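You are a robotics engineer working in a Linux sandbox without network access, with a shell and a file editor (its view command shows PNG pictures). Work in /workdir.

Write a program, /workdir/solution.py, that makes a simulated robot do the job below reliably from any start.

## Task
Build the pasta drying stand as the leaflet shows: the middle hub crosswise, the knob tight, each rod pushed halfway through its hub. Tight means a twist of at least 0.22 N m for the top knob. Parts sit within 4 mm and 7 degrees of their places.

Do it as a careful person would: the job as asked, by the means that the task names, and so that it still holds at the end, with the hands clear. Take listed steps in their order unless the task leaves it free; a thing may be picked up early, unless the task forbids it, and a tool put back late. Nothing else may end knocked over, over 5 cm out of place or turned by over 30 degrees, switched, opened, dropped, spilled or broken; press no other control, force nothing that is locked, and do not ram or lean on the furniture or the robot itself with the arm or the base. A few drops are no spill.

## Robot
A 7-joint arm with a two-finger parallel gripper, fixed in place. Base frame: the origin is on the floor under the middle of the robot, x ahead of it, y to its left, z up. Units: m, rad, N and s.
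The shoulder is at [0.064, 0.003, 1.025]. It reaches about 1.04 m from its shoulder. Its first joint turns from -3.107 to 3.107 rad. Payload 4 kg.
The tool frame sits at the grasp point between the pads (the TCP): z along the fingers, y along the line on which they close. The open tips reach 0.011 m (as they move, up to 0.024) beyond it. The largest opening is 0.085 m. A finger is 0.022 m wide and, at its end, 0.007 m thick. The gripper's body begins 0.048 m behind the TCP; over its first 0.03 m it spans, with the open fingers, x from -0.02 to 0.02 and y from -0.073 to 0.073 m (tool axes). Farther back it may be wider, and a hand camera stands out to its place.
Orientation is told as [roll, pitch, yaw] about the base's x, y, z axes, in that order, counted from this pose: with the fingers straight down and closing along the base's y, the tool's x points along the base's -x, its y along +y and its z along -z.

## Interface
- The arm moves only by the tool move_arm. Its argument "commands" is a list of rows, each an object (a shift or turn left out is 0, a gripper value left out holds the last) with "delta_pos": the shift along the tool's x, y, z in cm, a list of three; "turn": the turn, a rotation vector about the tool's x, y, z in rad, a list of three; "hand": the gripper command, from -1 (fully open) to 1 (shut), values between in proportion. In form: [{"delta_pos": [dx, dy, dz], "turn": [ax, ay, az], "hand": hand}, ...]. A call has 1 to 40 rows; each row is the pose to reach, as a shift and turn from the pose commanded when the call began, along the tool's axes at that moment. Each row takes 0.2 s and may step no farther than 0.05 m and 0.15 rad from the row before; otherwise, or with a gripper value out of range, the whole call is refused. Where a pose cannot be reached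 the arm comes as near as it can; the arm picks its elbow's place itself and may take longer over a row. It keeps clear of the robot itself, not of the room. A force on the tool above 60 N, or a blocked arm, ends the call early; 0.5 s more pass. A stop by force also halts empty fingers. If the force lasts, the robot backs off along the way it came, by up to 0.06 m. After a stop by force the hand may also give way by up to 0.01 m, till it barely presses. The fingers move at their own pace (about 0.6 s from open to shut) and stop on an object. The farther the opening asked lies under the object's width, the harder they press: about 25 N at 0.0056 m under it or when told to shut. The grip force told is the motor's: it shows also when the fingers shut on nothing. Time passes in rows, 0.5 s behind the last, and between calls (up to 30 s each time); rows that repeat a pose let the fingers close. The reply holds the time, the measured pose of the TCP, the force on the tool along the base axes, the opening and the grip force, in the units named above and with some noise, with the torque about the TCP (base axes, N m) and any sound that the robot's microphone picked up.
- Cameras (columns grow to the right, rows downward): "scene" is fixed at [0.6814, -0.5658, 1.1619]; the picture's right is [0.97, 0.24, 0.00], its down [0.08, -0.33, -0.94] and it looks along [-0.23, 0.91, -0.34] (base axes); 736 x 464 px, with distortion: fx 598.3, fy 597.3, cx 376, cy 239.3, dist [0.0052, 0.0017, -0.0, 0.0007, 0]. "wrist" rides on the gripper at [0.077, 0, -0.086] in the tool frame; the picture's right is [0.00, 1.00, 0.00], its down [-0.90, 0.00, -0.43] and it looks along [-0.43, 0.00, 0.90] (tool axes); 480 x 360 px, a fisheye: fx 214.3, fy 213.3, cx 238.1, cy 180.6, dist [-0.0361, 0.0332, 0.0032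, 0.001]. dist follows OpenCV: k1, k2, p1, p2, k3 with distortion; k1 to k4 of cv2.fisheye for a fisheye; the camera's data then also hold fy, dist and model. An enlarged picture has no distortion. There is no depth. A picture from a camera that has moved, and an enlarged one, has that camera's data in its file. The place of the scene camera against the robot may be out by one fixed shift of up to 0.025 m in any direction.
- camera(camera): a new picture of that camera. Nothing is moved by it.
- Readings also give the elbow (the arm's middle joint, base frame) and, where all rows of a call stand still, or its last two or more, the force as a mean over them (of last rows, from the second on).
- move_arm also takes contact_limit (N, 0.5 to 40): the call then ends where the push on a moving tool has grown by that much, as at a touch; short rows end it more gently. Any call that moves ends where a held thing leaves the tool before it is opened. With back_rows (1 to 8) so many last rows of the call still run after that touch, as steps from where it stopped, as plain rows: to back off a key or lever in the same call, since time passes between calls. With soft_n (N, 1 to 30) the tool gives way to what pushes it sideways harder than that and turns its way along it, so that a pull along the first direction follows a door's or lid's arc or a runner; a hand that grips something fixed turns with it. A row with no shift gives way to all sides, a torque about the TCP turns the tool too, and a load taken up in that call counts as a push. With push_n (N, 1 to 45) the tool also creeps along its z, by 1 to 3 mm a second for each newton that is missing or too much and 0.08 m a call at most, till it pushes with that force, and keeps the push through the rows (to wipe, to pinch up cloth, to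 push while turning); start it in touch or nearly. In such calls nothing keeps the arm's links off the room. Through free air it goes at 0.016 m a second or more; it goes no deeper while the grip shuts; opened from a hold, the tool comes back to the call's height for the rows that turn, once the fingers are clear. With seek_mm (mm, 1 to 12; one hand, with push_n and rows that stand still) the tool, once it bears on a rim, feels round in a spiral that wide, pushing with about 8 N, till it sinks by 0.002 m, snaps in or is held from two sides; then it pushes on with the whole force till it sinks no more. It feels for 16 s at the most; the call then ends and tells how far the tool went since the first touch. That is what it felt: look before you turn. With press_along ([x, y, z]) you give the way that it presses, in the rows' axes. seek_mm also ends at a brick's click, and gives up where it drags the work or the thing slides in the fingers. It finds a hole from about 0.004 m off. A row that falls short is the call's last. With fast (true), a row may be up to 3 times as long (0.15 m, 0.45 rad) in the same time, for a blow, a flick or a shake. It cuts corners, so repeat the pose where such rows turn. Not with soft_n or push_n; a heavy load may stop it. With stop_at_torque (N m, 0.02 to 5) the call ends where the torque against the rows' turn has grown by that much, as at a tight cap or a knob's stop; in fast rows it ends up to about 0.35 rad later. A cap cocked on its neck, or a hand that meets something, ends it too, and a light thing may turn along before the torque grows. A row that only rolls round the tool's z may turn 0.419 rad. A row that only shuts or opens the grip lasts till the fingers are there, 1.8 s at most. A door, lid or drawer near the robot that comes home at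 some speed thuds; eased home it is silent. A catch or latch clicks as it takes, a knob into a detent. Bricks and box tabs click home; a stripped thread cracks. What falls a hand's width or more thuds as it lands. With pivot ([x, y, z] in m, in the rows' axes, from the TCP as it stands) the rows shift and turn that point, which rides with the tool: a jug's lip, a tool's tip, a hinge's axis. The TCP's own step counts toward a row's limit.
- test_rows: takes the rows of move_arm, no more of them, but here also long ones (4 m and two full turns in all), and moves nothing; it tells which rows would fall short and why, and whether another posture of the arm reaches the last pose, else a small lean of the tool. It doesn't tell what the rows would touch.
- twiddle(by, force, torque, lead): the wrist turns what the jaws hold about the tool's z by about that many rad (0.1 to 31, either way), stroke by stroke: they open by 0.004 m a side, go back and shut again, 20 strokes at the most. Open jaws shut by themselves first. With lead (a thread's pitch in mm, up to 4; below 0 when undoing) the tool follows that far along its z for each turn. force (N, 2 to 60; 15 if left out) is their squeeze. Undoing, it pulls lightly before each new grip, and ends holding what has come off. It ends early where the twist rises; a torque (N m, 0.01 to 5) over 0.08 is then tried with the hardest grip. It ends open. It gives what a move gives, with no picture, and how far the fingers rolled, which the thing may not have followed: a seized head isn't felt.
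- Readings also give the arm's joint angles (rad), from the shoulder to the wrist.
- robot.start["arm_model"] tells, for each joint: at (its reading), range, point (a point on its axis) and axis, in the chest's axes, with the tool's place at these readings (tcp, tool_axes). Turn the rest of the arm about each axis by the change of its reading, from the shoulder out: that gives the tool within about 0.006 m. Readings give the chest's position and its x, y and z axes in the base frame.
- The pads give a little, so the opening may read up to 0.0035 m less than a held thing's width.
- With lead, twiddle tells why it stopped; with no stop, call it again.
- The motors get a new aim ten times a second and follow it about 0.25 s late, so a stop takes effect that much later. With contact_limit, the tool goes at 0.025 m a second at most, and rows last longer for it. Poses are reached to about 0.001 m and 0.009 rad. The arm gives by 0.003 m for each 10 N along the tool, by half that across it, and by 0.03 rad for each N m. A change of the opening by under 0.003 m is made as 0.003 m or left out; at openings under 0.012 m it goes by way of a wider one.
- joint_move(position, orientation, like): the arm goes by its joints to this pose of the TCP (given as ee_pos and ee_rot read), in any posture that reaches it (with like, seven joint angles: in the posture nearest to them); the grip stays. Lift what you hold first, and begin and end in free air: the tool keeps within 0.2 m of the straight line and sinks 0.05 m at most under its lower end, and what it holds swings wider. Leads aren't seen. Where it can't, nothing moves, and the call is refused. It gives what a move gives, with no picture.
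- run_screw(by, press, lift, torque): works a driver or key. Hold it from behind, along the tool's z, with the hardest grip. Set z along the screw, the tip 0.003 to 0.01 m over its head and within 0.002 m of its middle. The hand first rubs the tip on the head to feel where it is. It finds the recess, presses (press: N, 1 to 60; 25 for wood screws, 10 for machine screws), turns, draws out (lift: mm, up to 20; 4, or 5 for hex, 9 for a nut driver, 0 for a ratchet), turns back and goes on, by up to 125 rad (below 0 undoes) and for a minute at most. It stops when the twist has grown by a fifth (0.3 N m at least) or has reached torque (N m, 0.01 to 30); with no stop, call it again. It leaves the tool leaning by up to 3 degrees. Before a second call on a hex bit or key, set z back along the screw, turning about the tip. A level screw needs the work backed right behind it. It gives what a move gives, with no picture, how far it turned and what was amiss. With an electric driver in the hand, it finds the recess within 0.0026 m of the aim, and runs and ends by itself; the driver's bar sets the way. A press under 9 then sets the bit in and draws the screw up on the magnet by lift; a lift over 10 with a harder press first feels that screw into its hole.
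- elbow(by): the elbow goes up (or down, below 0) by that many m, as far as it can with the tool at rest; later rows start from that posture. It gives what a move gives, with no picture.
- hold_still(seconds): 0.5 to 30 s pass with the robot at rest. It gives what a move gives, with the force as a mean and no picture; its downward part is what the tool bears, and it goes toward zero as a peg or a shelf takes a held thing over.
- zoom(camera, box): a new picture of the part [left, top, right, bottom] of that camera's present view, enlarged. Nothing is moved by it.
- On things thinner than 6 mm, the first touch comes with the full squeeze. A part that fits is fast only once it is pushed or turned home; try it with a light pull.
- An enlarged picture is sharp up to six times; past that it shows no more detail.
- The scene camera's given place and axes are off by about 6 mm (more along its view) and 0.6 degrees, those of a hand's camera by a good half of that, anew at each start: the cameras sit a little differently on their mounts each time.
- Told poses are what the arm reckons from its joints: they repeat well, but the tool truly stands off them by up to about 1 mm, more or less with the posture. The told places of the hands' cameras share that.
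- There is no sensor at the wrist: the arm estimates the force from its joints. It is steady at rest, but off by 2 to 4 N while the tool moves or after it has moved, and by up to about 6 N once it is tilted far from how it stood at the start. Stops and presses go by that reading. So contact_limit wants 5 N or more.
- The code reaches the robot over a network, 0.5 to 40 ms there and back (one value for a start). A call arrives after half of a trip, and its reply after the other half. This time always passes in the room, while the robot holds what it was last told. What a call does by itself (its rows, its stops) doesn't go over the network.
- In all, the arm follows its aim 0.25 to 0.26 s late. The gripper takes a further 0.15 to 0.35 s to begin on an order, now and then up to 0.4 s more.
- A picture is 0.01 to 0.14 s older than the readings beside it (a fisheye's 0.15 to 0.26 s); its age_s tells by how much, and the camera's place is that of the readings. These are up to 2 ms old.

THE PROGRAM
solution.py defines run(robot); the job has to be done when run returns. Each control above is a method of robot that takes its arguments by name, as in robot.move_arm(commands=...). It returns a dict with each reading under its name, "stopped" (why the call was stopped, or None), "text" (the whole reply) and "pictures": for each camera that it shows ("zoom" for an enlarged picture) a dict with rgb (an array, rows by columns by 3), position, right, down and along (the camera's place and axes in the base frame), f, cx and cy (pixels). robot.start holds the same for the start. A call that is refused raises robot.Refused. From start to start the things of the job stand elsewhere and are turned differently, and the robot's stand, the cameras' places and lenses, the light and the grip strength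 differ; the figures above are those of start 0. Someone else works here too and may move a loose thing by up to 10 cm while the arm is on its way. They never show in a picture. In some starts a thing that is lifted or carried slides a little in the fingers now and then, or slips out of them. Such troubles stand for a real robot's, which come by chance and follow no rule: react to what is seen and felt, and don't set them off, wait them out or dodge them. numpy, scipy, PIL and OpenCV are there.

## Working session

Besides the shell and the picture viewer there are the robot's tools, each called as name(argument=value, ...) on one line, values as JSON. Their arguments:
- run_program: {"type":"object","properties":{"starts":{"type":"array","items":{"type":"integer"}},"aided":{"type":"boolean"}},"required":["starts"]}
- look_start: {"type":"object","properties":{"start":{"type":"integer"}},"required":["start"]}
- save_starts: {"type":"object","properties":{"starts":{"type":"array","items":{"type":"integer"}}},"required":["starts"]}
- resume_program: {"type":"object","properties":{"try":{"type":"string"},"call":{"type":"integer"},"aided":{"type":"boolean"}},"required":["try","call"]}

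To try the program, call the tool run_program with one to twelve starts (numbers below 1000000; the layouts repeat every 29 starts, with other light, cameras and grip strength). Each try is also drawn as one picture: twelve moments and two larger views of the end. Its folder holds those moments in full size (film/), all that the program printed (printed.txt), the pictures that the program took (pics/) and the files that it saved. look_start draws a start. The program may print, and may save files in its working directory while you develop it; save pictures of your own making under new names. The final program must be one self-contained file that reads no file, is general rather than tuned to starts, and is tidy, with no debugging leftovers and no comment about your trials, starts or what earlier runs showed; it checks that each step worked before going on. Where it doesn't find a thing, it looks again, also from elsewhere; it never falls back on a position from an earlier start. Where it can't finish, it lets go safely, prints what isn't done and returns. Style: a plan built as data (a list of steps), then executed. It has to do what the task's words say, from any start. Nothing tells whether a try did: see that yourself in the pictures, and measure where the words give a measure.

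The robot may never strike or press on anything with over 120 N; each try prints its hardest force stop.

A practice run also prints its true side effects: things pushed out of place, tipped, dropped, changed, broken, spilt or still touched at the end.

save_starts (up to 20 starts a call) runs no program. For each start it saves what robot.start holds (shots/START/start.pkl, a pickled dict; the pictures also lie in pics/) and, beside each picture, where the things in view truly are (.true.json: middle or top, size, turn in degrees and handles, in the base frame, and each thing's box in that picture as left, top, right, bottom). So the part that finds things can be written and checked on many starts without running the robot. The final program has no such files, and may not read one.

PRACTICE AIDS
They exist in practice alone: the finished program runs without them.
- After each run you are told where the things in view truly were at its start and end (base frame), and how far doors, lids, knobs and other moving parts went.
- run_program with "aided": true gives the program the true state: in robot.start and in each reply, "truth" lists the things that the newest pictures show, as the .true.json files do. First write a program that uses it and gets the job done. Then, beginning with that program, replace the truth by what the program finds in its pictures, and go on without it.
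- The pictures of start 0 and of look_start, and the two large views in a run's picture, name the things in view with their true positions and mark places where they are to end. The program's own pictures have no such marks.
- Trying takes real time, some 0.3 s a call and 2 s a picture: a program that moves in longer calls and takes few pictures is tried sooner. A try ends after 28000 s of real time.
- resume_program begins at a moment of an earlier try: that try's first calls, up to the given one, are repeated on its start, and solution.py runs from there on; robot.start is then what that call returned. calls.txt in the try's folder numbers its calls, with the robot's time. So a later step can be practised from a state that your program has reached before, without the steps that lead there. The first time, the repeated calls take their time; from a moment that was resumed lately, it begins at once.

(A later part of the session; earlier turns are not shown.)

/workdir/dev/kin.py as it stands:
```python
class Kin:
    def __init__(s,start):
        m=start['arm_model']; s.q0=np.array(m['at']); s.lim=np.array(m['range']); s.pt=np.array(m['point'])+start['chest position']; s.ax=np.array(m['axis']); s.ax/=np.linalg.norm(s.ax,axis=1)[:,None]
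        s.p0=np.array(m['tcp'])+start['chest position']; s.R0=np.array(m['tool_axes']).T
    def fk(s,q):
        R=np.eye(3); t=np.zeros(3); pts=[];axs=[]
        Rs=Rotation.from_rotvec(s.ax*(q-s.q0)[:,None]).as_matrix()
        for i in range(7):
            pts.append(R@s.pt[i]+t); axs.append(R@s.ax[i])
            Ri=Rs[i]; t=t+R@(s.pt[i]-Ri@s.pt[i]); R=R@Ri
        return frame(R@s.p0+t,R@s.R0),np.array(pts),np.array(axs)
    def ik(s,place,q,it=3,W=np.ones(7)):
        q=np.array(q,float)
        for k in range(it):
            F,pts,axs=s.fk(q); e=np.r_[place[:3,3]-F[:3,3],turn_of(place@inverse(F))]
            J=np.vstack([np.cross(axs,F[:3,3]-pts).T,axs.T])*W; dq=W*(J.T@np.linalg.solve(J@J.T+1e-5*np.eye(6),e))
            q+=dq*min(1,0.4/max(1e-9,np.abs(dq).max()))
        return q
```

```bash
cd /workdir && cat src/h_scout* src/i_hand*
```

```text
# ---------------------------------------------------------------- finding things

WORK_HEIGHT = 0.85
LOOKING_DOWN = 0.44
DRIFT = 0.35
CALIBRATION = [(0, 0.35, 0.35), (1.2, 0.35, 0.35), (0, 0, 0.35), (-1.2, 0.35, 0.35), (0, 0.6, 0.17)]


class Scout:
    """Moves about and looks, to keep the things of the room where they truly are."""

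    def __init__(self, robot):
        self.robot, self.arm = robot, Arm(robot)
        self.camera, self.scene = Camera(robot, self.arm), SceneCamera(robot, self.arm)
        self.room = Room(self.arm)
        self.stripes = []                   # the views of this search, each with its rod guesses

    def mind_grip(self):
        """Raises Trouble if the held part has left the hand."""
        arm, room = self.arm, self.room
        if arm.stopped:
            arm.rest()
        if room.held and arm.width < SIZE[room.held.kind].min() - 0.005:
            room.held = None
            raise Trouble("the part slipped out of the fingers")

    def right_elbow(self):
        """Sets the elbow, which drifts aside as the tool moves, back on top."""
        arm = self.arm
        if DRIFT < arm.drift < QUARTER and abs(arm.joints[1]) > 0.2:
            arm.read(self.robot.elbow(by=0.3))
        if arm.drift > DRIFT and self.room.gap() > 0.01 + 0.04 * min(arm.drift, 1.5) ** 2:
            arm.swing(arm.pose)

    def go(self, pose):
        arm = self.arm
        for goal in along_path([arm.pose, *self.room.route(pose)], 0.16, 1.2)[1:]:
            self.right_elbow()
            arrived = arm.follow([goal])
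            self.mind_grip()
            if not arrived or norm(arm.pose[:3] - goal[:3]) > 0.006:
                arm.barred.append(goal)
                raise Trouble("the hand did not get where it should")

    def sights(self, target, distance, slant, but=()):
        """Goes to one place after another that shows a target, at a slant from straight down."""
        arm, room, tried = self.arm, self.room, []
        poses = np.array([
            self.camera.pose_for(target, far * distance, heading, lean, slant + LOOKING_DOWN - lean)
            for far, heading, lean in itertools.product(
                (1, 1.3, 1.7), arm.pose[3] + np.arange(16) * np.pi / 8, (0.2, LOOKING_DOWN, 0.75))
            if -0.15 < slant + LOOKING_DOWN - lean < 0.62])
        eyes = (tool_frame(poses) @ self.camera.mount)[:, :3, 3]
        gaps = room.clearance(poses, arm.width, room.obstacles() + room.tops, room.load)
        free = (arm.ease(poses) > 0.05) & (gaps > 0.02)
        costs = [arm.effort(pose) + 6 * norm(eye - target) for pose, eye in zip(poses, eyes)]
        for index in np.argsort(costs):
            if (free[index] and all(abs(wrap(poses[index, 3] - heading)) > 0.9 for heading in tried)
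                    and not any(thing.hides(target[None], eyes[index], 0.01)[0]
                                for thing in room.in_sight(room.held, *but))):
                tried.append(poses[index, 3])
                self.go(poses[index])
                yield

    def overlook(self, azimuth):
        """Goes high up, from where the camera looks straight down on the work."""
        arm = self.arm
        pose = np.r_[arm.shoulder + 0.36 * toward(azimuth) + 0.125 * Z, azimuth, 0, LOOKING_DOWN]
        if self.room.tops:
            self.go(pose)
        else:
            arm.shift(max(pose[2] - arm.pose[2], 0) * Z)
        if not arm.swing(pose):
            arm.follow([pose])

    def spot_foot(self):
        """Looks round for the foot, first where the scene camera looks."""
        eye, along = self.scene.place[:3, 3], self.scene.place[:3, 2]
        azimuth = self.arm.azimuth(eye + along * (WORK_HEIGHT - eye[2]) / min(along[2], -0.1))
        for turn in (0, 0.6, -0.6, 1.2, -1.2, 1.8, -1.8):
            self.overlook(azimuth + turn)
            view = self.camera.wide()
            foot, score = best_fit(spot_feet(view), view, [0.01, 0.01, 0.02, 0, 0, 0], reach=0.01)
            if score > 0.45:
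                foot, score = best_fit(foot.spins(), self.camera.close_up(foot.position + 0.1 * Z, 0.13),
                                       [0.01, 0.01, 0.02, 0, 0, 0.1], reach=0.01)
            if score > 0.45:
                return foot, view
        raise Trouble("the foot is not to be seen")

    def calibrate(self):
        """Measures the foot, and with it the camera's place on the hand, from several sides."""
        arm, camera, foot = self.arm, self.camera, self.room.foot
        views = []
        for turn, lean, above in CALIBRATION:
            pose = camera.pose_for(foot.position + POST_TOP * Z, 0.17,
                                   arm.azimuth(foot.position) + turn, lean, above)
            if arm.ease(pose)[0] > 0:
                self.go(pose)
                views.append(camera.close_up(foot.position + 0.04 * Z, 0.13))
        if len(views) < 2:
            raise Trouble("the foot is out of reach")
        adjust = partial(fit, foot, views, [0.01, 0.01, 0.01, 0, 0, 0.1],
                         mount_spread=[0.004] * 3 + [0.007] * 3)
        adjust(reach=0.015)
        foot.place = best_fit(foot.spins(), views[0], [0.002, 0.002, 0.002, 0, 0, 0.1])[0].place
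        adjust(reach=0.008)
        score = adjust(reach=0.002)
        if score < 0.75:
            raise Trouble("the foot's outline does not fit")
        camera.mount = views[0].mount

    def calibrate_scene(self):
        """Measures the scene camera's place by the foot and the parts around it."""
        scene, room = self.scene, self.room
        view = scene.close_up(room.foot.corners, 0.05)
        for seen in likeliest([room.foot], view, grid(0.048, 0.003, view.place[:3, :2].T)):
            view.mount = inverse(view.tool) @ frame(room.foot.position - seen.position) @ view.place
        adjust = partial(fit, room.foot, view, STILL, room.in_sight(),
                         mount_spread=[0.015] * 3 + [0.01] * 3)
        adjust(reach=0.006)
        if adjust(reach=0.003, landmarks=room.loose + room.stack) > 0.65:
            scene.mount, scene.is_calibrated = view.mount, True

    def find_stand(self):
        """Finds the foot, the board that it stands on and the leaflet."""
        room = self.room
        room.foot, view = self.spot_foot()
        room.leaflet = spot_leaflet(view, room.foot)[0]
        self.calibrate()
        view.mount = self.camera.mount
        for _ in itertools.chain([None], self.sights(room.foot.position, 0.5, 0.2, [room.foot])):
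            view = view or self.camera.wide()
            leaflet, score = spot_leaflet(view, room.foot)
            room.leaflet = leaflet if score > 0.5 else None
            room.board, score = spot_board(view, room.foot, room.in_sight())
            if score > 0.5:
                room.tops = [room.board, Thing("table", room.board.place)]
                return
            view = None
        raise Trouble("the board is not to be seen")

    def scan(self):
        """Adds the missing parts that are to be seen from here to the loose ones."""
        room, camera = self.room, self.camera
        view, level = camera.wide(), room.foot.position[2]
        for colour, kinds in (("red", ("hub", "knob")), ("pale", ("collar",))):
            alike = [thing for thing in room.in_sight() if thing.solids[0].colour in (colour, "pale")
                     and (colour == "pale" or thing is not room.foot)]
            spots = spot_blobs(view, colour, level + 0.022, alike)
            for spot in [spot for spot in spots if room.board.distance(spot) < 0.2][:10]:
                wanted = [kind for kind in kinds if room.missing(kind)]
                if wanted and all(thing.distance(spot) > 0.008 for thing in room.loose + room.stack
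                                  if thing.kind != "rod"):
                    part, score = identify(camera.close_up(spot, 0.06), wanted, spot,
                                           room.rest_heights(spot), room.in_sight())
                    if score > 0.7:
                        room.loose.append(part)
        if room.missing("rod"):
            stripes = spot_rods(view, level + RACK_HEIGHT, room.in_sight())
            if room.rack:
                self.scan_strays(view, stripes)
            else:
                self.scan_rack(stripes)

    def scan_rack(self, stripes):
        room = self.room
        for rod in stripes:
            if (room.missing("rod") and room.is_over_board(rod) and self.measure_rod(rod, 5) > 0.85
                    and room.may_lie(rod, 0.003)):
                room.loose.append(rod)

    def scan_strays(self, view, stripes):
        """Finds rods that lie anyhow, by crossing this view's stripes with those of earlier ones."""
        room = self.room
        for earlier, others in self.stripes:
            choose = partial(best_fit, spread=[0.01] * 3 + [0.1] * 3, others=room.in_sight())
            for stripe, other in itertools.product(stripes, others):
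                rod = cross_sights(view.eye, stripe, earlier.eye, other)
                if not (rod and room.missing("rod") and room.may_lie(rod, 0.03)):
                    continue
                rod, score = choose(rod.slides(0.012, 5), [earlier, view])
                if score > 0.55 and room.may_lie(rod, 0.0045):
                    near = self.camera.close_up(self.camera.rod_in_view(rod), 0.03)
                    rod, score = choose(rod.slides(0.006, 4), [earlier, near])
                    if score > 0.75 and room.may_lie(rod, 0.0035):
                        room.settle(rod)
                        room.loose.append(rod)
        self.stripes.append((view, stripes))

    def search(self, kinds):
        """Looks from one place after another, till all parts of these kinds are known."""
        arm, room = self.arm, self.room
        lengthwise = [placed(room.board.place, [x, y, 0]) for y in (0, 0.2, -0.2) for x in (-0.25, 0, 0.25)]
        nearest = sorted(lengthwise[:3], key=lambda spot: norm(spot - arm.pose[:3]))
        tours = [self.sights(spot, 0.42, 0, room.in_sight()) for spot in nearest + lengthwise[3:]]
        self.stripes = []
        for tour in tours + tours[:3]:
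            if not any(map(room.missing, kinds)):
                return
            for _ in itertools.islice(tour, 1):
                self.scan()

    def measure_rod(self, rod, slides=0):
        """Fits a rod of known height to what the camera sees of it; gives the score."""
        view = self.camera.close_up(self.camera.rod_in_view(rod), 0.02 + 0.006 * slides)
        choose = partial(best_fit, views=view, spread=[0, 0.005, 0.01, 0.03, 0, 0],
                         others=self.room.in_sight(rod), axes=rod.place[:3, :3], reach=0.005)
        best = choose([rod.moved(aside * rod.place[:3, 1], yaw * Z)
                       for aside in (-0.006, 0, 0.006) for yaw in (-0.025, 0, 0.025)])[0]
        best, score = choose(best.slides(0.006, slides))
        rod.place = best.place
        return score

    def measure_end(self, rod):
        """Slides a rod along itself till its nearest end in view fits; tells whether one does."""
        others = self.room.in_sight(rod)
        ends = [end for end in rod.points_along(ROD_ENDS)
                if self.camera.shows(end + np.outer([-0.015, 0, 0.015], rod.axis), others).all()]
        if not ends:
            return False
        view = self.camera.close_up(min(ends, key=lambda end: norm(end - self.arm.pose[:3])), 0.025)
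        best, score = best_fit(rod.slides(0.004, 4), view, [0.0005, 0.003, 0.003, 0, 0, 0], others,
                               axes=rod.place[:3, :3], reach=0.003)
        if score > 0.7:
            rod.place = rod.moved(rod.axis * ((best.position - rod.position) @ rod.axis)).place
        return score > 0.7

    def look_again(self, part):
        """Measures a loose part anew; forgets it, and looks round, if it is no longer there."""
        room = self.room
        is_loose = part in room.loose
        if part.kind == "rod":
            found = self.measure_rod(part) > 0.7
            if found:
                self.measure_end(part)
        else:
            view = self.camera.close_up(part.position, 0.06)
            found = fit(part, view, [0.003, 0.003, 0.001, 0, 0, 0.1], room.in_sight(part)) > 0.78
            if not found:
                other, score = identify(view, [part.kind], part.position,
                                        room.rest_heights(part.position), room.in_sight(part))
                found = score > 0.68
                part.place = other.place if found else part.place
        if not found:
            room.forget(part)
        if not found and is_loose:
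            self.scan()
            self.search([part.kind])
        return found

    def measure_stand(self, view):
        """Corrects the stand's place by a view of it from near."""
        room = self.room
        foot = room.foot.moved()
        score = fit(foot, view, [0.002, 0.002, 0, 0, 0, 0.02], room.in_sight(room.foot), reach=0.003)
        if score < 0.6:
            raise StandMoved
        room.move_stand(foot.place)

    def find_stand_again(self):
        """Looks from above for the foot, which is no longer where it was."""
        room = self.room
        for _ in self.sights(room.foot.position, 0.45, 0, room.in_sight()):
            view, heading = self.camera.wide(), heading_of(room.foot.place[:3, 0])
            foot, score = best_fit(likeliest([room.foot], view, grid(0.13, 0.005), [room.held] * bool(room.held)),
                                   view, [0.01, 0.01, 0, 0, 0, 0], reach=0.01)
            if score > 0.45:
                foot, score = best_fit(foot.spins(), self.camera.close_up(foot.position + 0.1 * Z, 0.13),
                                       [0.005, 0.005, 0, 0, 0, 0.1])
            if score > 0.45:
                turn = wrap(heading_of(foot.place[:3, 0]) - heading, QUARTER)
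                return room.move_stand(frame(foot.position, (heading + turn) * Z))


# ---------------------------------------------------------------- handling parts

DEPTHS = (0.012, 0.016, 0.020, 0.024)
MANNERS = {"collar": dict(leans=(0.35, 0.5, 0.2), depths=DEPTHS),
           "hub": dict(leans=(0.35, 0.5, 0.2), depths=DEPTHS),
           "knob": dict(leans=(0, 0.15, 0.35), depths=(0.010, 0.014, 0.018)),
           "rod": dict(leans=(0.44, 0.6, 0.28), depths=(0.012, 0.014), offsets=(0.02,))}
ANY_MANNER = dict.fromkeys(SIZE, dict(leans=(0, 0.18, -0.18, 0.35, -0.35, 0.7, 0.87, -0.7),
                                      depths=(0.004, 0.008, *DEPTHS)))
ANY_MANNER["rod"] = dict(leans=(0, 0.18, 0.44), depths=(0.008, 0.012, 0.016, 0.019, 0.0205),
                         offsets=(0, 0.045, -0.045))
SLACK = 0.014
IN_GRIP = np.array([0.003, 0.0005, 0.003, 0.005, 0.08, 0.005])


class Hand(Scout):
    """Takes parts and lets them go. A function ways(grasp) tells where a part so held can go."""

    def choose(self, parts, manner, ways):
        """The best grasp, of any of the parts, that leaves a way to go on; or None."""
        grasps = [grasp for part in parts for grasp in self.room.grasps(part, **manner)
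                  if part not in self.room.loose or not self.room.is_covered(part)]
        best, least = None, np.inf
        for grasp in sorted(grasps, key=lambda grasp: grasp.cost):
            if grasp.cost < least:
                cost = grasp.cost + min((way.cost for way in ways(grasp)), default=np.inf)
                if cost < least:
                    best, least = grasp, cost
        return best

    def open_ways(self, ways):
        """The ways that the held part can go, the best first."""
        arm, room = self.arm, self.room
        grasp = Grasp(0, room.held, arm.pose, room.hold, arm.width, arm.width + SLACK)
        return sorted((way for way in ways(grasp) if way.cost < np.inf),
                      key=lambda way: way.cost + arm.effort(way.poses[0]) / 2)

    def best_way(self, ways):
        return next(iter(self.open_ways(ways)), None)

    def feel(self, shift, limit=6, step=0.003):
        """Shifts the tool slowly; tells whether it met nothing."""
        free = self.arm.shift(shift, step, contact_limit=limit)
        self.mind_grip()
        return free

    def close_on(self, grasp):
        """Goes down from the hover onto a part and grips it."""
        arm, room = self.arm, self.room
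        arm.follow([grasp.pose], 0.006, contact_limit=8)
        if norm(arm.pose[:3] - grasp.pose[:3]) < 0.003:
            arm.open_to(0)
            if -0.005 < arm.width - grasp.width < 0.003:
                miss = inverse(arm.place) @ tool_frame(grasp.pose)
                room.forget(grasp.part)
                room.held = grasp.part
                room.hold = frame(miss[:3, 3] * (X + Z), turn_of(miss) * Y) @ grasp.hold
                return
            arm.open_to(grasp.opening)
        arm.follow([backed(arm.pose, HOVER)])
        if grasp.part in room.loose:
            room.forget(grasp.part)
        raise Trouble("the fingers did not close on the part")

    def grip(self, parts, manner, ways):
        """Grips one of the parts that parts() lists, after a look from just above it.

        Tells whether any of them can be gripped in this manner.
        """
        arm, seen = self.arm, None
        for _ in range(10):
            grasp = seen and self.choose([seen], manner, ways) or self.choose(parts(), manner, ways)
            if not grasp:
                return False
            hover = backed(grasp.pose, HOVER)
            is_near = grasp.part is seen and arm.effort(hover) < 0.06
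            if abs(arm.width - grasp.opening) > 0.003:
                arm.open_to(grasp.opening)
            self.go(hover)
            if is_near:
                self.close_on(grasp)
                return True
            seen = grasp.part if self.look_again(grasp.part) else None
        raise Trouble("the part keeps moving")

    def lift(self):
        """Lifts the held part straight up; off the post, if it is on it."""
        offset = placed(self.arm.place, self.room.hold[:3, 3]) - self.room.foot.position
        self.arm.shift((STUD_TOP + 0.025 - offset[2] if norm(offset[:2]) < 0.008 else 0.045) * Z, 0.02)
        self.mind_grip()

    def measure_hold(self, *also):
        """Measures how the part lies in the fingers, in a view that shows other points too."""
        arm, room = self.arm, self.room
        arm.rest()
        self.mind_grip()
        others, part, axes = room.in_sight(room.held), room.held, arm.place[:3, :3]
        view = self.camera.close_up(np.vstack([part.corners, *also]), 0.014)
        slid = [part.moved(shift, pitch * axes[:, 1]) for pitch in (0, -0.25, 0.25)
                for shift in grid(0.006, 0.006, axes.T[::2])]
        scores = np.array([fit(guess, view, IN_GRIP, others, axes) for guess in slid])
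        doubts = [10 * norm(guess.position - part.position)
                  + 0.2 * norm(turn_of(guess.place @ inverse(part.place))) for guess in slid]
        best = np.argmax(scores - doubts)
        self.note_hold(slid[best], scores[best])
        return view

    def measure_rod_hold(self, hub=None):
        """Measures how a rod lies in the fingers; a hub near its tip corrects the scene camera."""
        arm, room = self.arm, self.room
        arm.rest()
        self.mind_grip()
        others, rod, axes = room.in_sight(room.held), room.held, arm.place[:3, :3]
        choose = partial(best_fit, spread=IN_GRIP * [1, 1, 1, 1, 0.4, 1], others=others, axes=axes)
        views = [self.camera.close_up(self.camera.rod_in_view(rod), 0.02)]
        if self.scene.is_calibrated:
            side = self.scene.close_up(np.vstack([rod.corners, (hub or rod).corners]), 0.025)
            if hub and fit(hub, side, STILL, room.in_sight(), reach=0.003,
                           mount_spread=[0.001] * 3 + [0] * 3) < 0.6:
                side.mount = self.scene.mount
            tipped = [rod.moved(depth * axes[:, 2], pitch * axes[:, 1])
                      for depth in np.arange(-1, 3) * 0.006 for pitch in np.arange(-8, 9) * 0.05]
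            best, score = choose(tipped, side)
            if score > 0.55:
                rod, views = best, views + [side]
        self.note_hold(*choose(rod.slides(0.005, 5), views))

    def note_hold(self, part, score):
        if score < 0.55:
            raise Unclear
        self.room.hold = inverse(self.arm.place) @ part.place

    def release(self, away=HOVER):
        """Opens the fingers a little and draws them back; gives the part, where it was let go."""
        arm, room = self.arm, self.room
        part, room.held = room.held, None
        part.place = arm.place @ room.hold
        arm.open_to(arm.width + SLACK)
        arm.follow([backed(arm.pose, away)], 0.02)
        return part

    def resting_places(self, grasp):
        """The ways to put a part down: a rod on the rack, others on the board, upright if possible."""
        arm, room, kind, hold = self.arm, self.room, grasp.part.kind, grasp.hold
        if kind == "rod":
            places = [slot @ frame(turn=flip * np.pi * X) for slot in room.rack for flip in (0, 1)]
        else:
            upright = hold[:3, 2] if abs(hold[1, 2]) < 0.7 else hold[:3, 0]
            leans = wrap(np.arctan2(upright[0], -upright[2]) + np.arange(4) * QUARTER)
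            places = []
            for spot, lean, heading in itertools.product(
                    room.free_spots(grasp.part), leans[np.abs(leans) < 1.2], np.arange(-2, 3) * np.pi / 4):
                turn = (tool_frame([0, 0, 0, arm.azimuth(spot) + heading, 0, lean]) @ hold)[:3, :3]
                places.append(frame(spot + Z * (np.abs(turn[2]) @ SIZE[kind]) / 2, turn))
        for place, drop in itertools.product(places, (0.001, 0.004, 0.012)):
            pose = shifted(arm.pose_of(place @ inverse(hold)), drop * Z)
            poses = [shifted(pose, 0.03 * Z), pose, backed(pose, HOVER)]
            up = {"rod": 1, "knob": place[2, 2]}.get(kind, abs(place[2, 2]))
            cost = 5 * (1 - up) + 200 * drop + room.strain(poses, grasp)
            if cost < np.inf and room.clearance(pose, 0, room.in_sight(grasp.part), (kind, hold)) > 0.004:
                yield Way(cost, place, poses)

    def set_down(self, is_handy=bool):
        """Puts the held part down, if possible at a place where is_handy(part) holds."""
        with contextlib.suppress(Unclear):
            self.measure_rod_hold() if self.room.held.kind == "rod" else self.measure_hold()
        ways = self.open_ways(self.resting_places)
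        if not ways:
            raise Trouble("there is no place to put the part")
        way = next((way for way in ways if is_handy(Thing(self.room.held.kind, way.place))), ways[0])
        self.go(way.poses[0])
        self.feel(way.poses[1][:3] - self.arm.pose[:3])
        self.room.loose.append(self.release())

    def fetch(self, kind, ways):
        """Gets a part into the hand so that it has a way to go on, turning it over if need be."""
        room = self.room

        def parts():
            return [part for part in room.loose if part.kind == kind]

        def strays():
            return [part for part in parts() if room.is_astray(part)]

        manners = [(MANNERS[kind], ways), (ANY_MANNER[kind], self.resting_places)]
        for _ in range(4):
            if room.held and room.held.kind == kind and self.best_way(ways):
                return
            if room.held:
                self.set_down(lambda part: self.choose([part], MANNERS[kind], ways))
            self.search([kind])
            if not any(self.grip(some, *manner) for some in (strays, parts) for manner in manners):
                break
            self.lift()
        raise Trouble(f"no {kind} can be taken")
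```

```bash
cd /workdir && cat src/j_job*; cat dev/fake.py
```

```text
# ---------------------------------------------------------------- the job

STACK = ["collar", "hub", "collar", "hub", "collar", "hub", "knob"]
KNOB_LEVEL = len(STACK) - 1
HOLES = [(f"{which} rod of the {name} hub", level, side)
         for name, level in (("lowest", 1), ("middle", 3), ("top", 5))
         for which, side in (("first", 1), ("second", -1))]
KNOB_TORQUE, KNOB_LEAD = 0.35, 1.25
ROD_PLAY = 0.0012
ROD_RISES = (0, 0.0015, -0.0015, 0.003, -0.003)
ROLLS = (0, 0.35, -0.35)
STROKE_MANNER = dict(leans=(0.44, 0.6, 0.28), depths=(0.008,), rolls=ROLLS,
                     offsets=(-0.11, -0.12, -0.09, -0.07, -0.05, -0.03, -0.01))
ASIDE = [(0, 0), (0, 0), (1, 0), (-1, 0), (0, 1), (0, -1)]
TRIES = 12


def seat_height(level):
    heights = [SIZE[kind][2] for kind in STACK[:level + 1]]
    return SOCKET_TOP + sum(heights) - heights[-1] / 2


class Job(Hand):
    """The steps of the plan, each with its check. Every step can be begun anew after a Trouble."""

    def __init__(self, robot):
        super().__init__(robot)
        self.is_tight = False
        self.begun = set()                  # the holes that a rod has been brought to

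    # ---- getting ready

    def survey(self):
        room = self.room
        if not room.tops:
            self.find_stand()
        self.search(COUNT)
        self.calibrate_scene()
        room.rack = [rod.place.copy() for rod in room.loose if rod.kind == "rod"]
        room.fixtures[1:] = [Thing("rails", place) for place in room.rack]
        if room.rack:
            self.face_foot(min(room.rack, key=lambda place: norm(place[:3, 3] - room.foot.position)))

    def face_foot(self, slot):
        """Picks the post's face for the lowest hub, so that its rods do not hang over the rack."""
        foot = self.room.foot
        yaw = heading_of(foot.place[:3, 0])
        wanted = heading_of(slot[:3, 2]) + QUARTER
        foot.place = frame(foot.position, (yaw + round((wanted - yaw) / QUARTER) * QUARTER) * Z)

    def is_surveyed(self):
        return self.room.missing(STACK[0]) < COUNT[STACK[0]]

    # ---- collars and hubs

    def seats(self, level, grasp):
        """The ways to bring a part onto the post: a pose to look from, the entry, and the end."""
        arm, room, kind = self.arm, self.room, STACK[level]
        half = SIZE[kind][2] / 2
        if kind == "knob":
            yaws, end = np.arange(12) * np.pi / 6, STUD_TOP - 0.007 + half
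        else:
            yaws = QUARTER * (np.arange(4) if kind == "collar" else np.array([0, 2]) + level // 2)
            end = max(seat_height(level) + 0.001, POST_TOP - 0.012 - half)
        for yaw in yaws:
            place = room.foot.place @ frame(end * Z, yaw * Z)
            if (place @ inverse(grasp.hold))[2, 2] > -0.5:
                return
            last = arm.pose_of(place @ inverse(grasp.hold))
            entry = shifted(last, (STUD_TOP + 0.005 + half - end) * Z)
            poses = [shifted(entry, 0.003 * Z - 0.045 * toward(entry[3])), entry, last]
            if abs(last[4]) < 0.3 and -0.2 < last[5] < 1:
                yield Way(room.strain(poses, grasp), place, poses)

    def put_on_post(self, level):
        """Leads a part over the top of the post; the hand still holds it then."""
        arm, room, kind = self.arm, self.room, STACK[level]
        ways = partial(self.seats, level)
        rim, depth = (STUD_TOP, 0.005) if kind == "knob" else (POST_TOP, 0.008)
        for aside in ASIDE:
            self.fetch(kind, ways)
            self.go(self.best_way(ways).poses[0])
            self.measure_stand(self.measure_hold(room.foot.position + POST_TOP * Z))
            way = self.best_way(ways)
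            if not way:
                continue
            self.go(way.poses[1])
            bottom = placed(room.hold, -SIZE[kind][2] / 2 * Z)
            mouth = placed(room.foot.place, [*np.multiply(aside, 0.0015), rim])
            if self.feel(mouth + 0.004 * Z - placed(arm.place, bottom)):
                arm.aim(bottom, mouth + 0.004 * Z)
                self.feel(-(0.004 + depth) * Z, step=0.002)
                if placed(arm.place, bottom)[2] < mouth[2] - depth + 0.002:
                    self.feel((way.poses[2][2] - arm.pose[2]) * Z, limit=8, step=0.005)
                    return
            arm.shift((way.poses[1][2] - arm.pose[2]) * Z)
        raise Trouble("the part does not go onto the post")

    def thread(self, level):
        room = self.room
        if len(room.stack) == level:
            self.put_on_post(level)
            part = self.release()
            part.place = frame(room.foot.position + seat_height(level) * Z,
                               heading_of(part.place[:3, 0]) * Z)
            room.stack.append(part)

    def is_seated(self, level):
        """Looks for the part on its seat; one that hangs higher counts as loose again."""
        room = self.room
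        part = room.stack[level]
        for _ in itertools.islice(self.sights(part.position, 0.2, 0.6, room.in_sight()), 3):
            found = part.moved()
            score = fit(found, self.camera.close_up(part.position, 0.045),
                        [0.001, 0.001, 0.003, 0.01, 0.01, 0.05], room.in_sight(part))
            if score > 0.6 and norm(found.position - part.position) < 0.003:
                return True
        room.stack.remove(part)
        guesses = [part.moved(height * Z) for height in np.arange(0.006, 0.3 - seat_height(level), 0.006)]
        view = self.camera.close_up([guesses[0].position, guesses[-1].position], 0.04)
        found, score = best_fit(guesses, view, [0.002, 0.002, 0.005, 0.1, 0.1, 0.2], room.in_sight())
        if score > 0.7:
            room.loose.append(found)
        return False

    # ---- the knob

    def knob_gap(self):
        """Measures how far the knob is still above its seat."""
        room = self.room
        knob, seat = room.stack[KNOB_LEVEL], room.foot.position + seat_height(KNOB_LEVEL) * Z
        guesses = [Thing("knob", frame(seat + gap * Z)) for gap in (0, 0.004, 0.008)]
        found, score = best_fit(guesses, self.camera.close_up(seat, 0.035),
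                                [0.0005, 0.0005, 0.003, 0.02, 0.02, 0], room.in_sight(knob))
        if score < 0.55:
            room.stack.remove(knob)
            raise Trouble("the knob is not on the post")
        knob.place = frame(np.r_[seat[:2], found.position[2]])
        return found.position[2] - seat[2]

    def surround_knob(self):
        """Sets the open fingers round the knob, as upright as the arm's reach lets it."""
        arm = self.arm
        point = self.room.stack[KNOB_LEVEL].position + 0.010 * Z
        poses = [np.r_[point, arm.azimuth(point), 0, lean] for lean in np.arange(0, 0.2, 0.01)]
        pose = next((pose for pose in poses if arm.ease(pose)[0] > -0.05), poses[-1])
        if norm(arm.pose[:3] - point) > 0.015:
            arm.open_to(SIZE["knob"][0] + SLACK)
            self.go(backed(pose, 0.035))
        arm.follow([pose], 0.01)
        arm.aim(0 * Z, point)

    def screw_knob(self):
        arm, room = self.arm, self.room
        if len(room.stack) == KNOB_LEVEL:
            self.put_on_post(KNOB_LEVEL)
            room.stack.append(self.release(away=0))
        self.is_tight = False
        for _ in range(8):
            self.surround_knob()
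            arm.read(self.robot.twiddle(by=31, force=15, torque=KNOB_TORQUE, lead=KNOB_LEAD))
            resists = "torque" in (arm.stopped or "")
            if self.knob_gap() < 0.002 and resists:
                self.is_tight = True
                break
        azimuth = arm.azimuth(arm.pose)
        arm.follow([np.r_[arm.pose[:3], azimuth, 0, 0.05], np.r_[arm.pose[:3] + 0.045 * Z, azimuth, 0, 0.25]])
        self.overlook(azimuth)

    def is_knob_tight(self):
        return self.is_tight and self.is_seated(KNOB_LEVEL)

    # ---- rods

    def hole(self, level, side):
        return placed(self.room.stack[level].place, side * HOLE_OFFSET * X)

    def entries(self, level, side, grasp):
        """The ways to bring a rod through a hole: a pose to look from, the entry, and the end."""
        arm, room = self.arm, self.room
        hole, hub = self.hole(level, side), room.stack[level]
        for sign, roll in itertools.product((1, -1), ROLLS):
            ahead = sign * hub.place[:3, 1]
            place = rod_frame(hole - SIZE["rod"][2] / 2 * ahead, ahead) @ frame(turn=roll * Z)
            pose = arm.pose_of(place @ inverse(grasp.hold))
            poses = [shifted(pose, depth * ahead + rise * Z)
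                     for depth, rise in ((-0.046, 0.075), (-0.036, 0), (0.018, 0))]
            shows_hub = 0.2 < pose[5] < 0.8 and norm(hole - pose[:3]) < 0.145
            if shows_hub and room.clearance(poses, grasp.width, room.obstacles(grasp.part, hub),
                                            ("rod", grasp.hold)).min() > 0.002:
                yield Way(2 * abs(roll) + room.strain(poses, grasp), place, poses)

    def measure_hub(self, level):
        """The hub of a level as it is seen from here, or None."""
        hub = self.room.stack[level]
        found, score = best_fit([hub.moved()], self.camera.close_up(hub.corners, 0.01),
                                [0.003, 0.003, 0, 0, 0, 0.05], self.room.in_sight(hub))
        return found if score > 0.5 else None

    def is_hub_still(self, level):
        hub = self.room.stack[level]
        if self.camera.shows(hub.corners).sum() < 4:
            return True
        found = self.measure_hub(level)
        return bool(found) and norm(found.position - hub.position) < 0.003

    def push_rod(self, level, shift):
        """Pushes the held rod along; takes the push back if the rod sticks or the stand gives."""
        before = self.arm.pose[:3]
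        has_slid = self.feel(shift, step=0.004) and self.is_hub_still(level)
        if not has_slid:
            self.feel(before - self.arm.pose[:3], limit=10)
        return has_slid

    def rod_in_hole(self, level, side, offset):
        """A rod with its middle at an offset from a hole; it droops if that is outside the hub."""
        ahead, width = self.room.stack[level].place[:3, 1], SIZE["hub"][1]
        along = offset @ ahead
        inside = np.clip((SIZE["rod"][2] + width) / 2 - abs(along), 0.01, width)
        droop = ROD_PLAY / inside * np.sign(along) * (abs(along) > width / 2)
        borne = np.sign(along) * (width - inside) / 2
        return Thing("rod", rod_frame(self.hole(level, side), ahead) @ frame(borne * Z, droop * Y)
                     @ frame((along - borne) * Z))

    def leave_rod(self, level, side):
        offset = self.release().position - self.hole(level, side)
        self.room.rods[level, side] = self.rod_in_hole(level, side, offset)

    def bring_rod(self, level, side):
        """Brings a rod before its hole, measuring the hub and the hold; gives the way in."""
        ways = partial(self.entries, level, side)
        self.fetch("rod", ways)
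        self.go(self.best_way(ways).poses[0])
        hub, found = self.room.stack[level], self.measure_hub(level)
        if not found:
            raise StandMoved
        hub.place = found.place
        for _ in range(2):
            self.measure_rod_hold(hub)
            way = self.best_way(ways)
            if not way:
                raise Trouble("the rod has slid too far in the fingers")
            self.go(way.poses[1])
        return way

    def start_rod(self, level, side):
        """Leads a rod's tip into its hole, and lets it rest there."""
        arm, room = self.arm, self.room
        for rise in ROD_RISES:
            way = self.bring_rod(level, side)
            tip, ahead = placed(room.hold, ROD_ENDS[1] * Z), way.place[:3, 2]
            arm.aim(tip, self.hole(level, side) - 0.024 * ahead + rise * Z)
            self.begun.add((level, side))
            if self.push_rod(level, 0.014 * ahead) and self.push_rod(level, 0.012 * ahead):
                self.push_rod(level, 0.016 * ahead)
                return self.leave_rod(level, side)
            arm.follow([way.poses[1]], 0.005)
        self.set_down()
        raise Trouble("the rod does not go into its hole")

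    def find_in_hole(self, level, side):
        """Looks whether a rod that has got lost is in a hole, and how far."""
        room = self.room
        for _ in itertools.islice(self.sights(self.hole(level, side), 0.36, 0.2, room.in_sight()), 2):
            guesses = [self.rod_in_hole(level, side, along * room.stack[level].place[:3, 1])
                       for along in np.arange(-0.155, 0.16, 0.01)]
            view = self.camera.close_up([guesses[0].position, guesses[-1].position], 0.1)
            rod, score = best_fit(guesses, view, [0.001, 0.001, 0.005, 0.02, 0.02, 0],
                                  room.in_sight(), axes=guesses[0].place[:3, :3])
            if score > 0.7:
                room.rods[level, side] = rod
                return

    def strokes(self, level, side, grasp):
        """The ways to level a rod and push it toward its middle; the longer ones cost less."""
        hole, place = self.hole(level, side), tool_frame(grasp.pose) @ grasp.hold
        ahead = self.room.stack[level].place[:3, 1]
        ahead = ahead * np.sign(ahead @ place[:3, 2])
        along = (place[:3, 3] - hole) @ ahead
        first = self.arm.pose_of(rod_frame(hole + along * ahead, ahead) @ inverse(grasp.hold))
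        for share in (1, 0.8, 0.65, 0.5, 0.35):
            last = shifted(first, -share * along * ahead)
            strain = self.room.strain([first, (first + last) / 2, last, backed(last, HOVER)], grasp)
            yield Way((share < 1) + 3 * (1 - share) + strain, place, [first, last])

    def stroke(self, level, side):
        """Grips a rod anew and pushes it on, as far toward its middle as the hand can."""
        arm, room = self.arm, self.room
        ways = partial(self.strokes, level, side)
        if not self.grip(lambda: [rod for hole, rod in room.rods.items() if hole == (level, side)],
                         STROKE_MANNER, ways):
            raise Trouble("the rod cannot be gripped")
        way = self.best_way(ways)
        if way:
            arm.follow([way.poses[0]])
            for pose in along_path(way.poses, 0.045)[1:]:
                if not self.push_rod(level, pose[:3] - arm.pose[:3]):
                    break
        self.leave_rod(level, side)

    def off_centre(self, level, side):
        rod = self.room.rods[level, side]
        return abs((rod.position - self.hole(level, side)) @ rod.axis)

    def fit_rod(self, level, side):
        room = self.room
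        if (level, side) not in room.rods and (level, side) in self.begun and room.missing("rod"):
            self.find_in_hole(level, side)
        if (level, side) not in room.rods:
            self.start_rod(level, side)
        for _ in range(4):
            if self.off_centre(level, side) > 0.002:
                self.stroke(level, side)

    def is_centred(self, level, side):
        """Looks at an end of the rod; a rod that is not to be seen counts as lost."""
        rod = self.room.rods[level, side]
        ends = sorted(rod.points_along(ROD_ENDS), key=lambda end: norm(end - self.arm.pose[:3]))
        tours = [itertools.islice(self.sights(end, 0.2, 0.35, [rod]), 2) for end in ends]
        is_near = norm(ends[0] - self.arm.pose[:3]) < 0.1
        for _ in itertools.chain([None] * int(is_near), *tours):
            if self.measure_end(rod):
                return self.off_centre(level, side) <= 0.002
        self.room.forget(rod)
        return False

    def fit_rods(self):
        for _, *hole in HOLES:
            self.fit_rod(*hole)

    def are_centred(self):
        return all(self.is_centred(*hole) for _, *hole in HOLES)

    # ---- the end

    def withdraw(self):
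        if self.room.held:
            self.set_down()
        if self.room.tops:
            self.overlook(self.arm.azimuth(self.room.foot.position))
        self.arm.open_to(0.085)

    def is_clear(self):
        return self.room.clearance(self.arm.pose, self.arm.width, self.room.obstacles())[0] > 0.03

    def carry_out(self, step):
        """Does a step till its check passes; tells whether it did."""
        has_moved, self.arm.barred = False, []
        for attempt in range(TRIES):
            try:
                if attempt % 3 == 2 and self.room.held:
                    self.set_down()
                if has_moved:
                    self.find_stand_again()
                    has_moved = False
                step.action(self, *step.arguments)
                if step.check(self, *step.arguments):
                    return True
            except (Trouble, self.robot.Refused) as trouble:
                print(f"{step.what}: {trouble}")
                has_moved |= isinstance(trouble, StandMoved)
        return False


Step = namedtuple("Step", "what action check arguments")
PLAN = [
    Step("find the foot and the parts", Job.survey, Job.is_surveyed, ()),
    Step("put the first collar on the post", Job.thread, Job.is_seated, (0,)),
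    Step("put the lowest hub on the post", Job.thread, Job.is_seated, (1,)),
    Step("put the second collar on the post", Job.thread, Job.is_seated, (2,)),
    Step("put the middle hub on the post, crosswise", Job.thread, Job.is_seated, (3,)),
    Step("put the third collar on the post", Job.thread, Job.is_seated, (4,)),
    Step("put the top hub on the post", Job.thread, Job.is_seated, (5,)),
    Step("screw the knob on, tight", Job.screw_knob, Job.is_knob_tight, ()),
    *[Step(f"push the {name} halfway through", Job.fit_rod, Job.is_centred, hole) for name, *hole in HOLES],
    Step("see that every rod is still halfway through", Job.fit_rods, Job.are_centred, ()),
    Step("draw the hand clear", Job.withdraw, Job.is_clear, ()),
]


def run(robot):
    job = Job(robot)
    for number, step in enumerate(PLAN):
        if not job.carry_out(step):
            job.carry_out(PLAN[-1])
            print("Not done: " + "; ".join(left.what for left in PLAN[number:-1] or PLAN[-1:]))
            return
    print("The stand is built.")
# kinematic dry run of the planner on the true layouts
import sys, json, pickle, time
exec(open('/workdir/dev/lib.py').read())
exec(open('/workdir/dev/kin.py').read())
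class Fake:
    class Refused(Exception): pass
    def __init__(s, n):
        s.start = pickle.load(open(f'/workdir/shots/{n}/start.pkl','rb')); s.arm = Arm(s); s.place = s.arm.place; s.width = 0.085; s.rows = 0; s.job = None
        s.K = Kin(s.start); s.q = s.K.ik(s.place, s.arm.joints); s.q3 = 0; s.short = 0; s.swings = []; s.lim = 9
    def reply(s, stopped=None):
        return {'ee_pos': s.place[:3,3], 'ee_rot': Rotation.from_matrix(s.place[:3,:3] @ READING_ZERO).as_euler('xyz'), 'grip_width': s.width, 'joint angles': s.q.copy(), 'stopped': stopped}
    def move_arm(s, commands, **k):
        base = s.place; prev = np.eye(4)
        for c in commands:
            st = frame(np.array(c.get('delta_pos', [0,0,0]))/100, c.get('turn', [0,0,0])); d = inverse(prev) @ st
            assert norm(d[:3,3]) <= 0.05 and norm(turn_of(d)) <= 0.15, d
            q = s.K.ik(base @ prev @ frame(d[:3,3]/2, turn_of(d)/2), s.q, 2); q = s.K.ik(base @ st, q, 2); prev = st
            m = np.minimum(q - s.K.lim[:,0], s.K.lim[:,1] - q)
            if s.swings: s.lim = min(s.lim, m.min()); s.q3 = max(s.q3, abs(q[2]))
            if m.min() < -0.03: s.short += 1; print('  short', q, tool_pose(base@st)); break
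            s.q = q; s.place = base @ st; s.rows += 1
            if 'hand' in c: s.width = (1 - c['hand']) * 0.0425 or s.job.next_width
        return s.reply()
    def hold_still(s, seconds): return s.reply()
    def joint_move(s, position, orientation, like):
        s.place = frame(position, Rotation.from_euler('xyz', orientation).as_matrix() @ READING_ZERO); q = s.K.ik(s.place, like, 6)
        d = max(norm(placed(s.K.fk(x)[0], [[0,0,0],[.16,0,0],[-.12,0,0]]) - placed(s.place, [[0,0,0],[.16,0,0],[-.12,0,0]])).max() for x in np.linspace(s.q, q, 7)[1:])
        s.swings.append('%.1f:%d/%d' % (s.q[2], 1000*d, 1000*min(9, s.job.room.gap() if s.job.room.foot else 9))); s.q = q
        return s.reply()
    def elbow(s, by):
        top = s.arm.posture(s.place[None])[1][0][2]; s.nel += 1
        for _ in range(80):
            F, pts, axs = s.K.fk(s.q)
            if pts[3][2] > top - 0.006: break
            J = np.vstack([np.cross(axs, F[:3,3]-pts).T, axs.T]); n = np.linalg.svd(J)[2][-1]
            q = max((s.K.ik(s.place, s.q + k*n, 1) for k in (0.05, -0.05)), key=lambda q: s.K.fk(q)[1][3][2])
            if s.K.fk(q)[1][3][2] < pts[3][2]: break
            s.q = q
        return s.reply()
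    nel = 0
    def twiddle(s, **k): return s.reply('torque')
class Dry(Job):
    def find_stand(s):
        r = s.room; T = s.T; s.overlook(0.8)
        r.foot = true_things(T, 'foot')[0]; yaw = heading_of(r.foot.place[:3,0]); yaw += round((s.arm.azimuth(r.foot.position) - yaw) / QUARTER) * QUARTER
        r.foot.place = frame(r.foot.position, yaw*Z)
        rods = true_things(T, 'rod'); u = toward(-np.pi/4); c = np.mean([x.position for x in rods], 0)
        b = c - 0.27*u; b[2] = 0.752; r.board = Thing('board', frame(b, -np.pi/4*Z)); r.tops = [r.board, Thing('table', r.board.place)]
        v = toward(np.pi/4); l = b + 0.165*v + LEAF*u; l[2] = 0.7455
        r.leaflet = Thing('leaflet', frame(l, -np.pi/4*Z) @ frame(turn=-0.523*X))
        tops, r.tops = r.tops, []
        for turn, lean, above in CALIBRATION:
            pose = s.camera.pose_for(r.foot.position + POST_TOP * Z, 0.17, s.arm.azimuth(r.foot.position) + turn, lean, above)
            if s.arm.ease(pose)[0] > 0: s.go(pose)
        r.tops = tops; s.n = 0; s.scan = lambda: None
        lengthwise = [placed(r.board.place, [x, 0, 0]) for x in (-0.25, 0, 0.25)]
        for spot in sorted(lengthwise, key=lambda spot: norm(spot - s.arm.pose[:3])): next(s.sights(spot, 0.42, 0, r.in_sight()))
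        r.loose = [t for t in true_things(T) if t.kind in ('collar','hub','knob')] + [Thing('rod', rod_frame(x.position, v)) for x in rods]
    def search(s, kinds): pass
    def look_again(s, part): return True
    def close_on(s, g):
        s.next_width = g.width; s.out.append('%s[%d,%d,w%d,d%d%s]' % (g.part.kind[0], np.degrees(g.pose[3]), np.degrees(g.pose[5]), g.width*1000, round(norm(g.hold[:3,3])*1000), '')); Job.close_on(s, g)
    def measure_hold(s, *a): pass
    measure_rod_hold = calibrate_scene = measure_hold
    def measure_stand(s, v): pass
    def measure_hub(s, level): return s.room.stack[level].moved()
    def measure_end(s, rod): return True
    def knob_gap(s): return 0
    def set_down(s, *a): s.out.append('SETDOWN'); Job.set_down(s, *a)
    def is_seated(s, level):
        next(s.sights(s.room.stack[level].position, 0.2, 0.6, s.room.in_sight())); return True
    def release(s, **k):
        s.out.append('>(%d,%d,%d)' % tuple(np.degrees(s.arm.pose[3:]))); return Job.release(s, **k)
TRIES = 2; LEAF = 0.0; QUIET = 1
PLAN = [p._replace(check=getattr(Dry, p.check.__name__)) for p in PLAN]
if __name__ == '__main__':
  for n in map(int, sys.argv[1:]):
    f = Fake(n); j = f.job = Dry(f); j.out = []; j.T = json.load(open(f'/workdir/shots/{n}/pics/000_scene.true.json'))['things']; t = time.time()
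    ok = all(j.carry_out(step) or print('FAILED', step.what) for step in PLAN)
    print(n, ok, f.rows, '%.0fs' % (time.time() - t), 'q3 %.2f lim %.2f short %d el %d' % (f.q3, f.lim, f.short, f.nel), ' '.join(f.swings[1:]), '' if QUIET else ' '.join(j.out).replace(' >', '>') if len(sys.argv) < 5 or not ok else (len(j.out), j.out.count('SETDOWN'), [o for o in j.out if o[0]=='r' and ',25,' not in o and ',26,' not in o or o[0]=='>' and ',0,' not in o]), flush=True)
```

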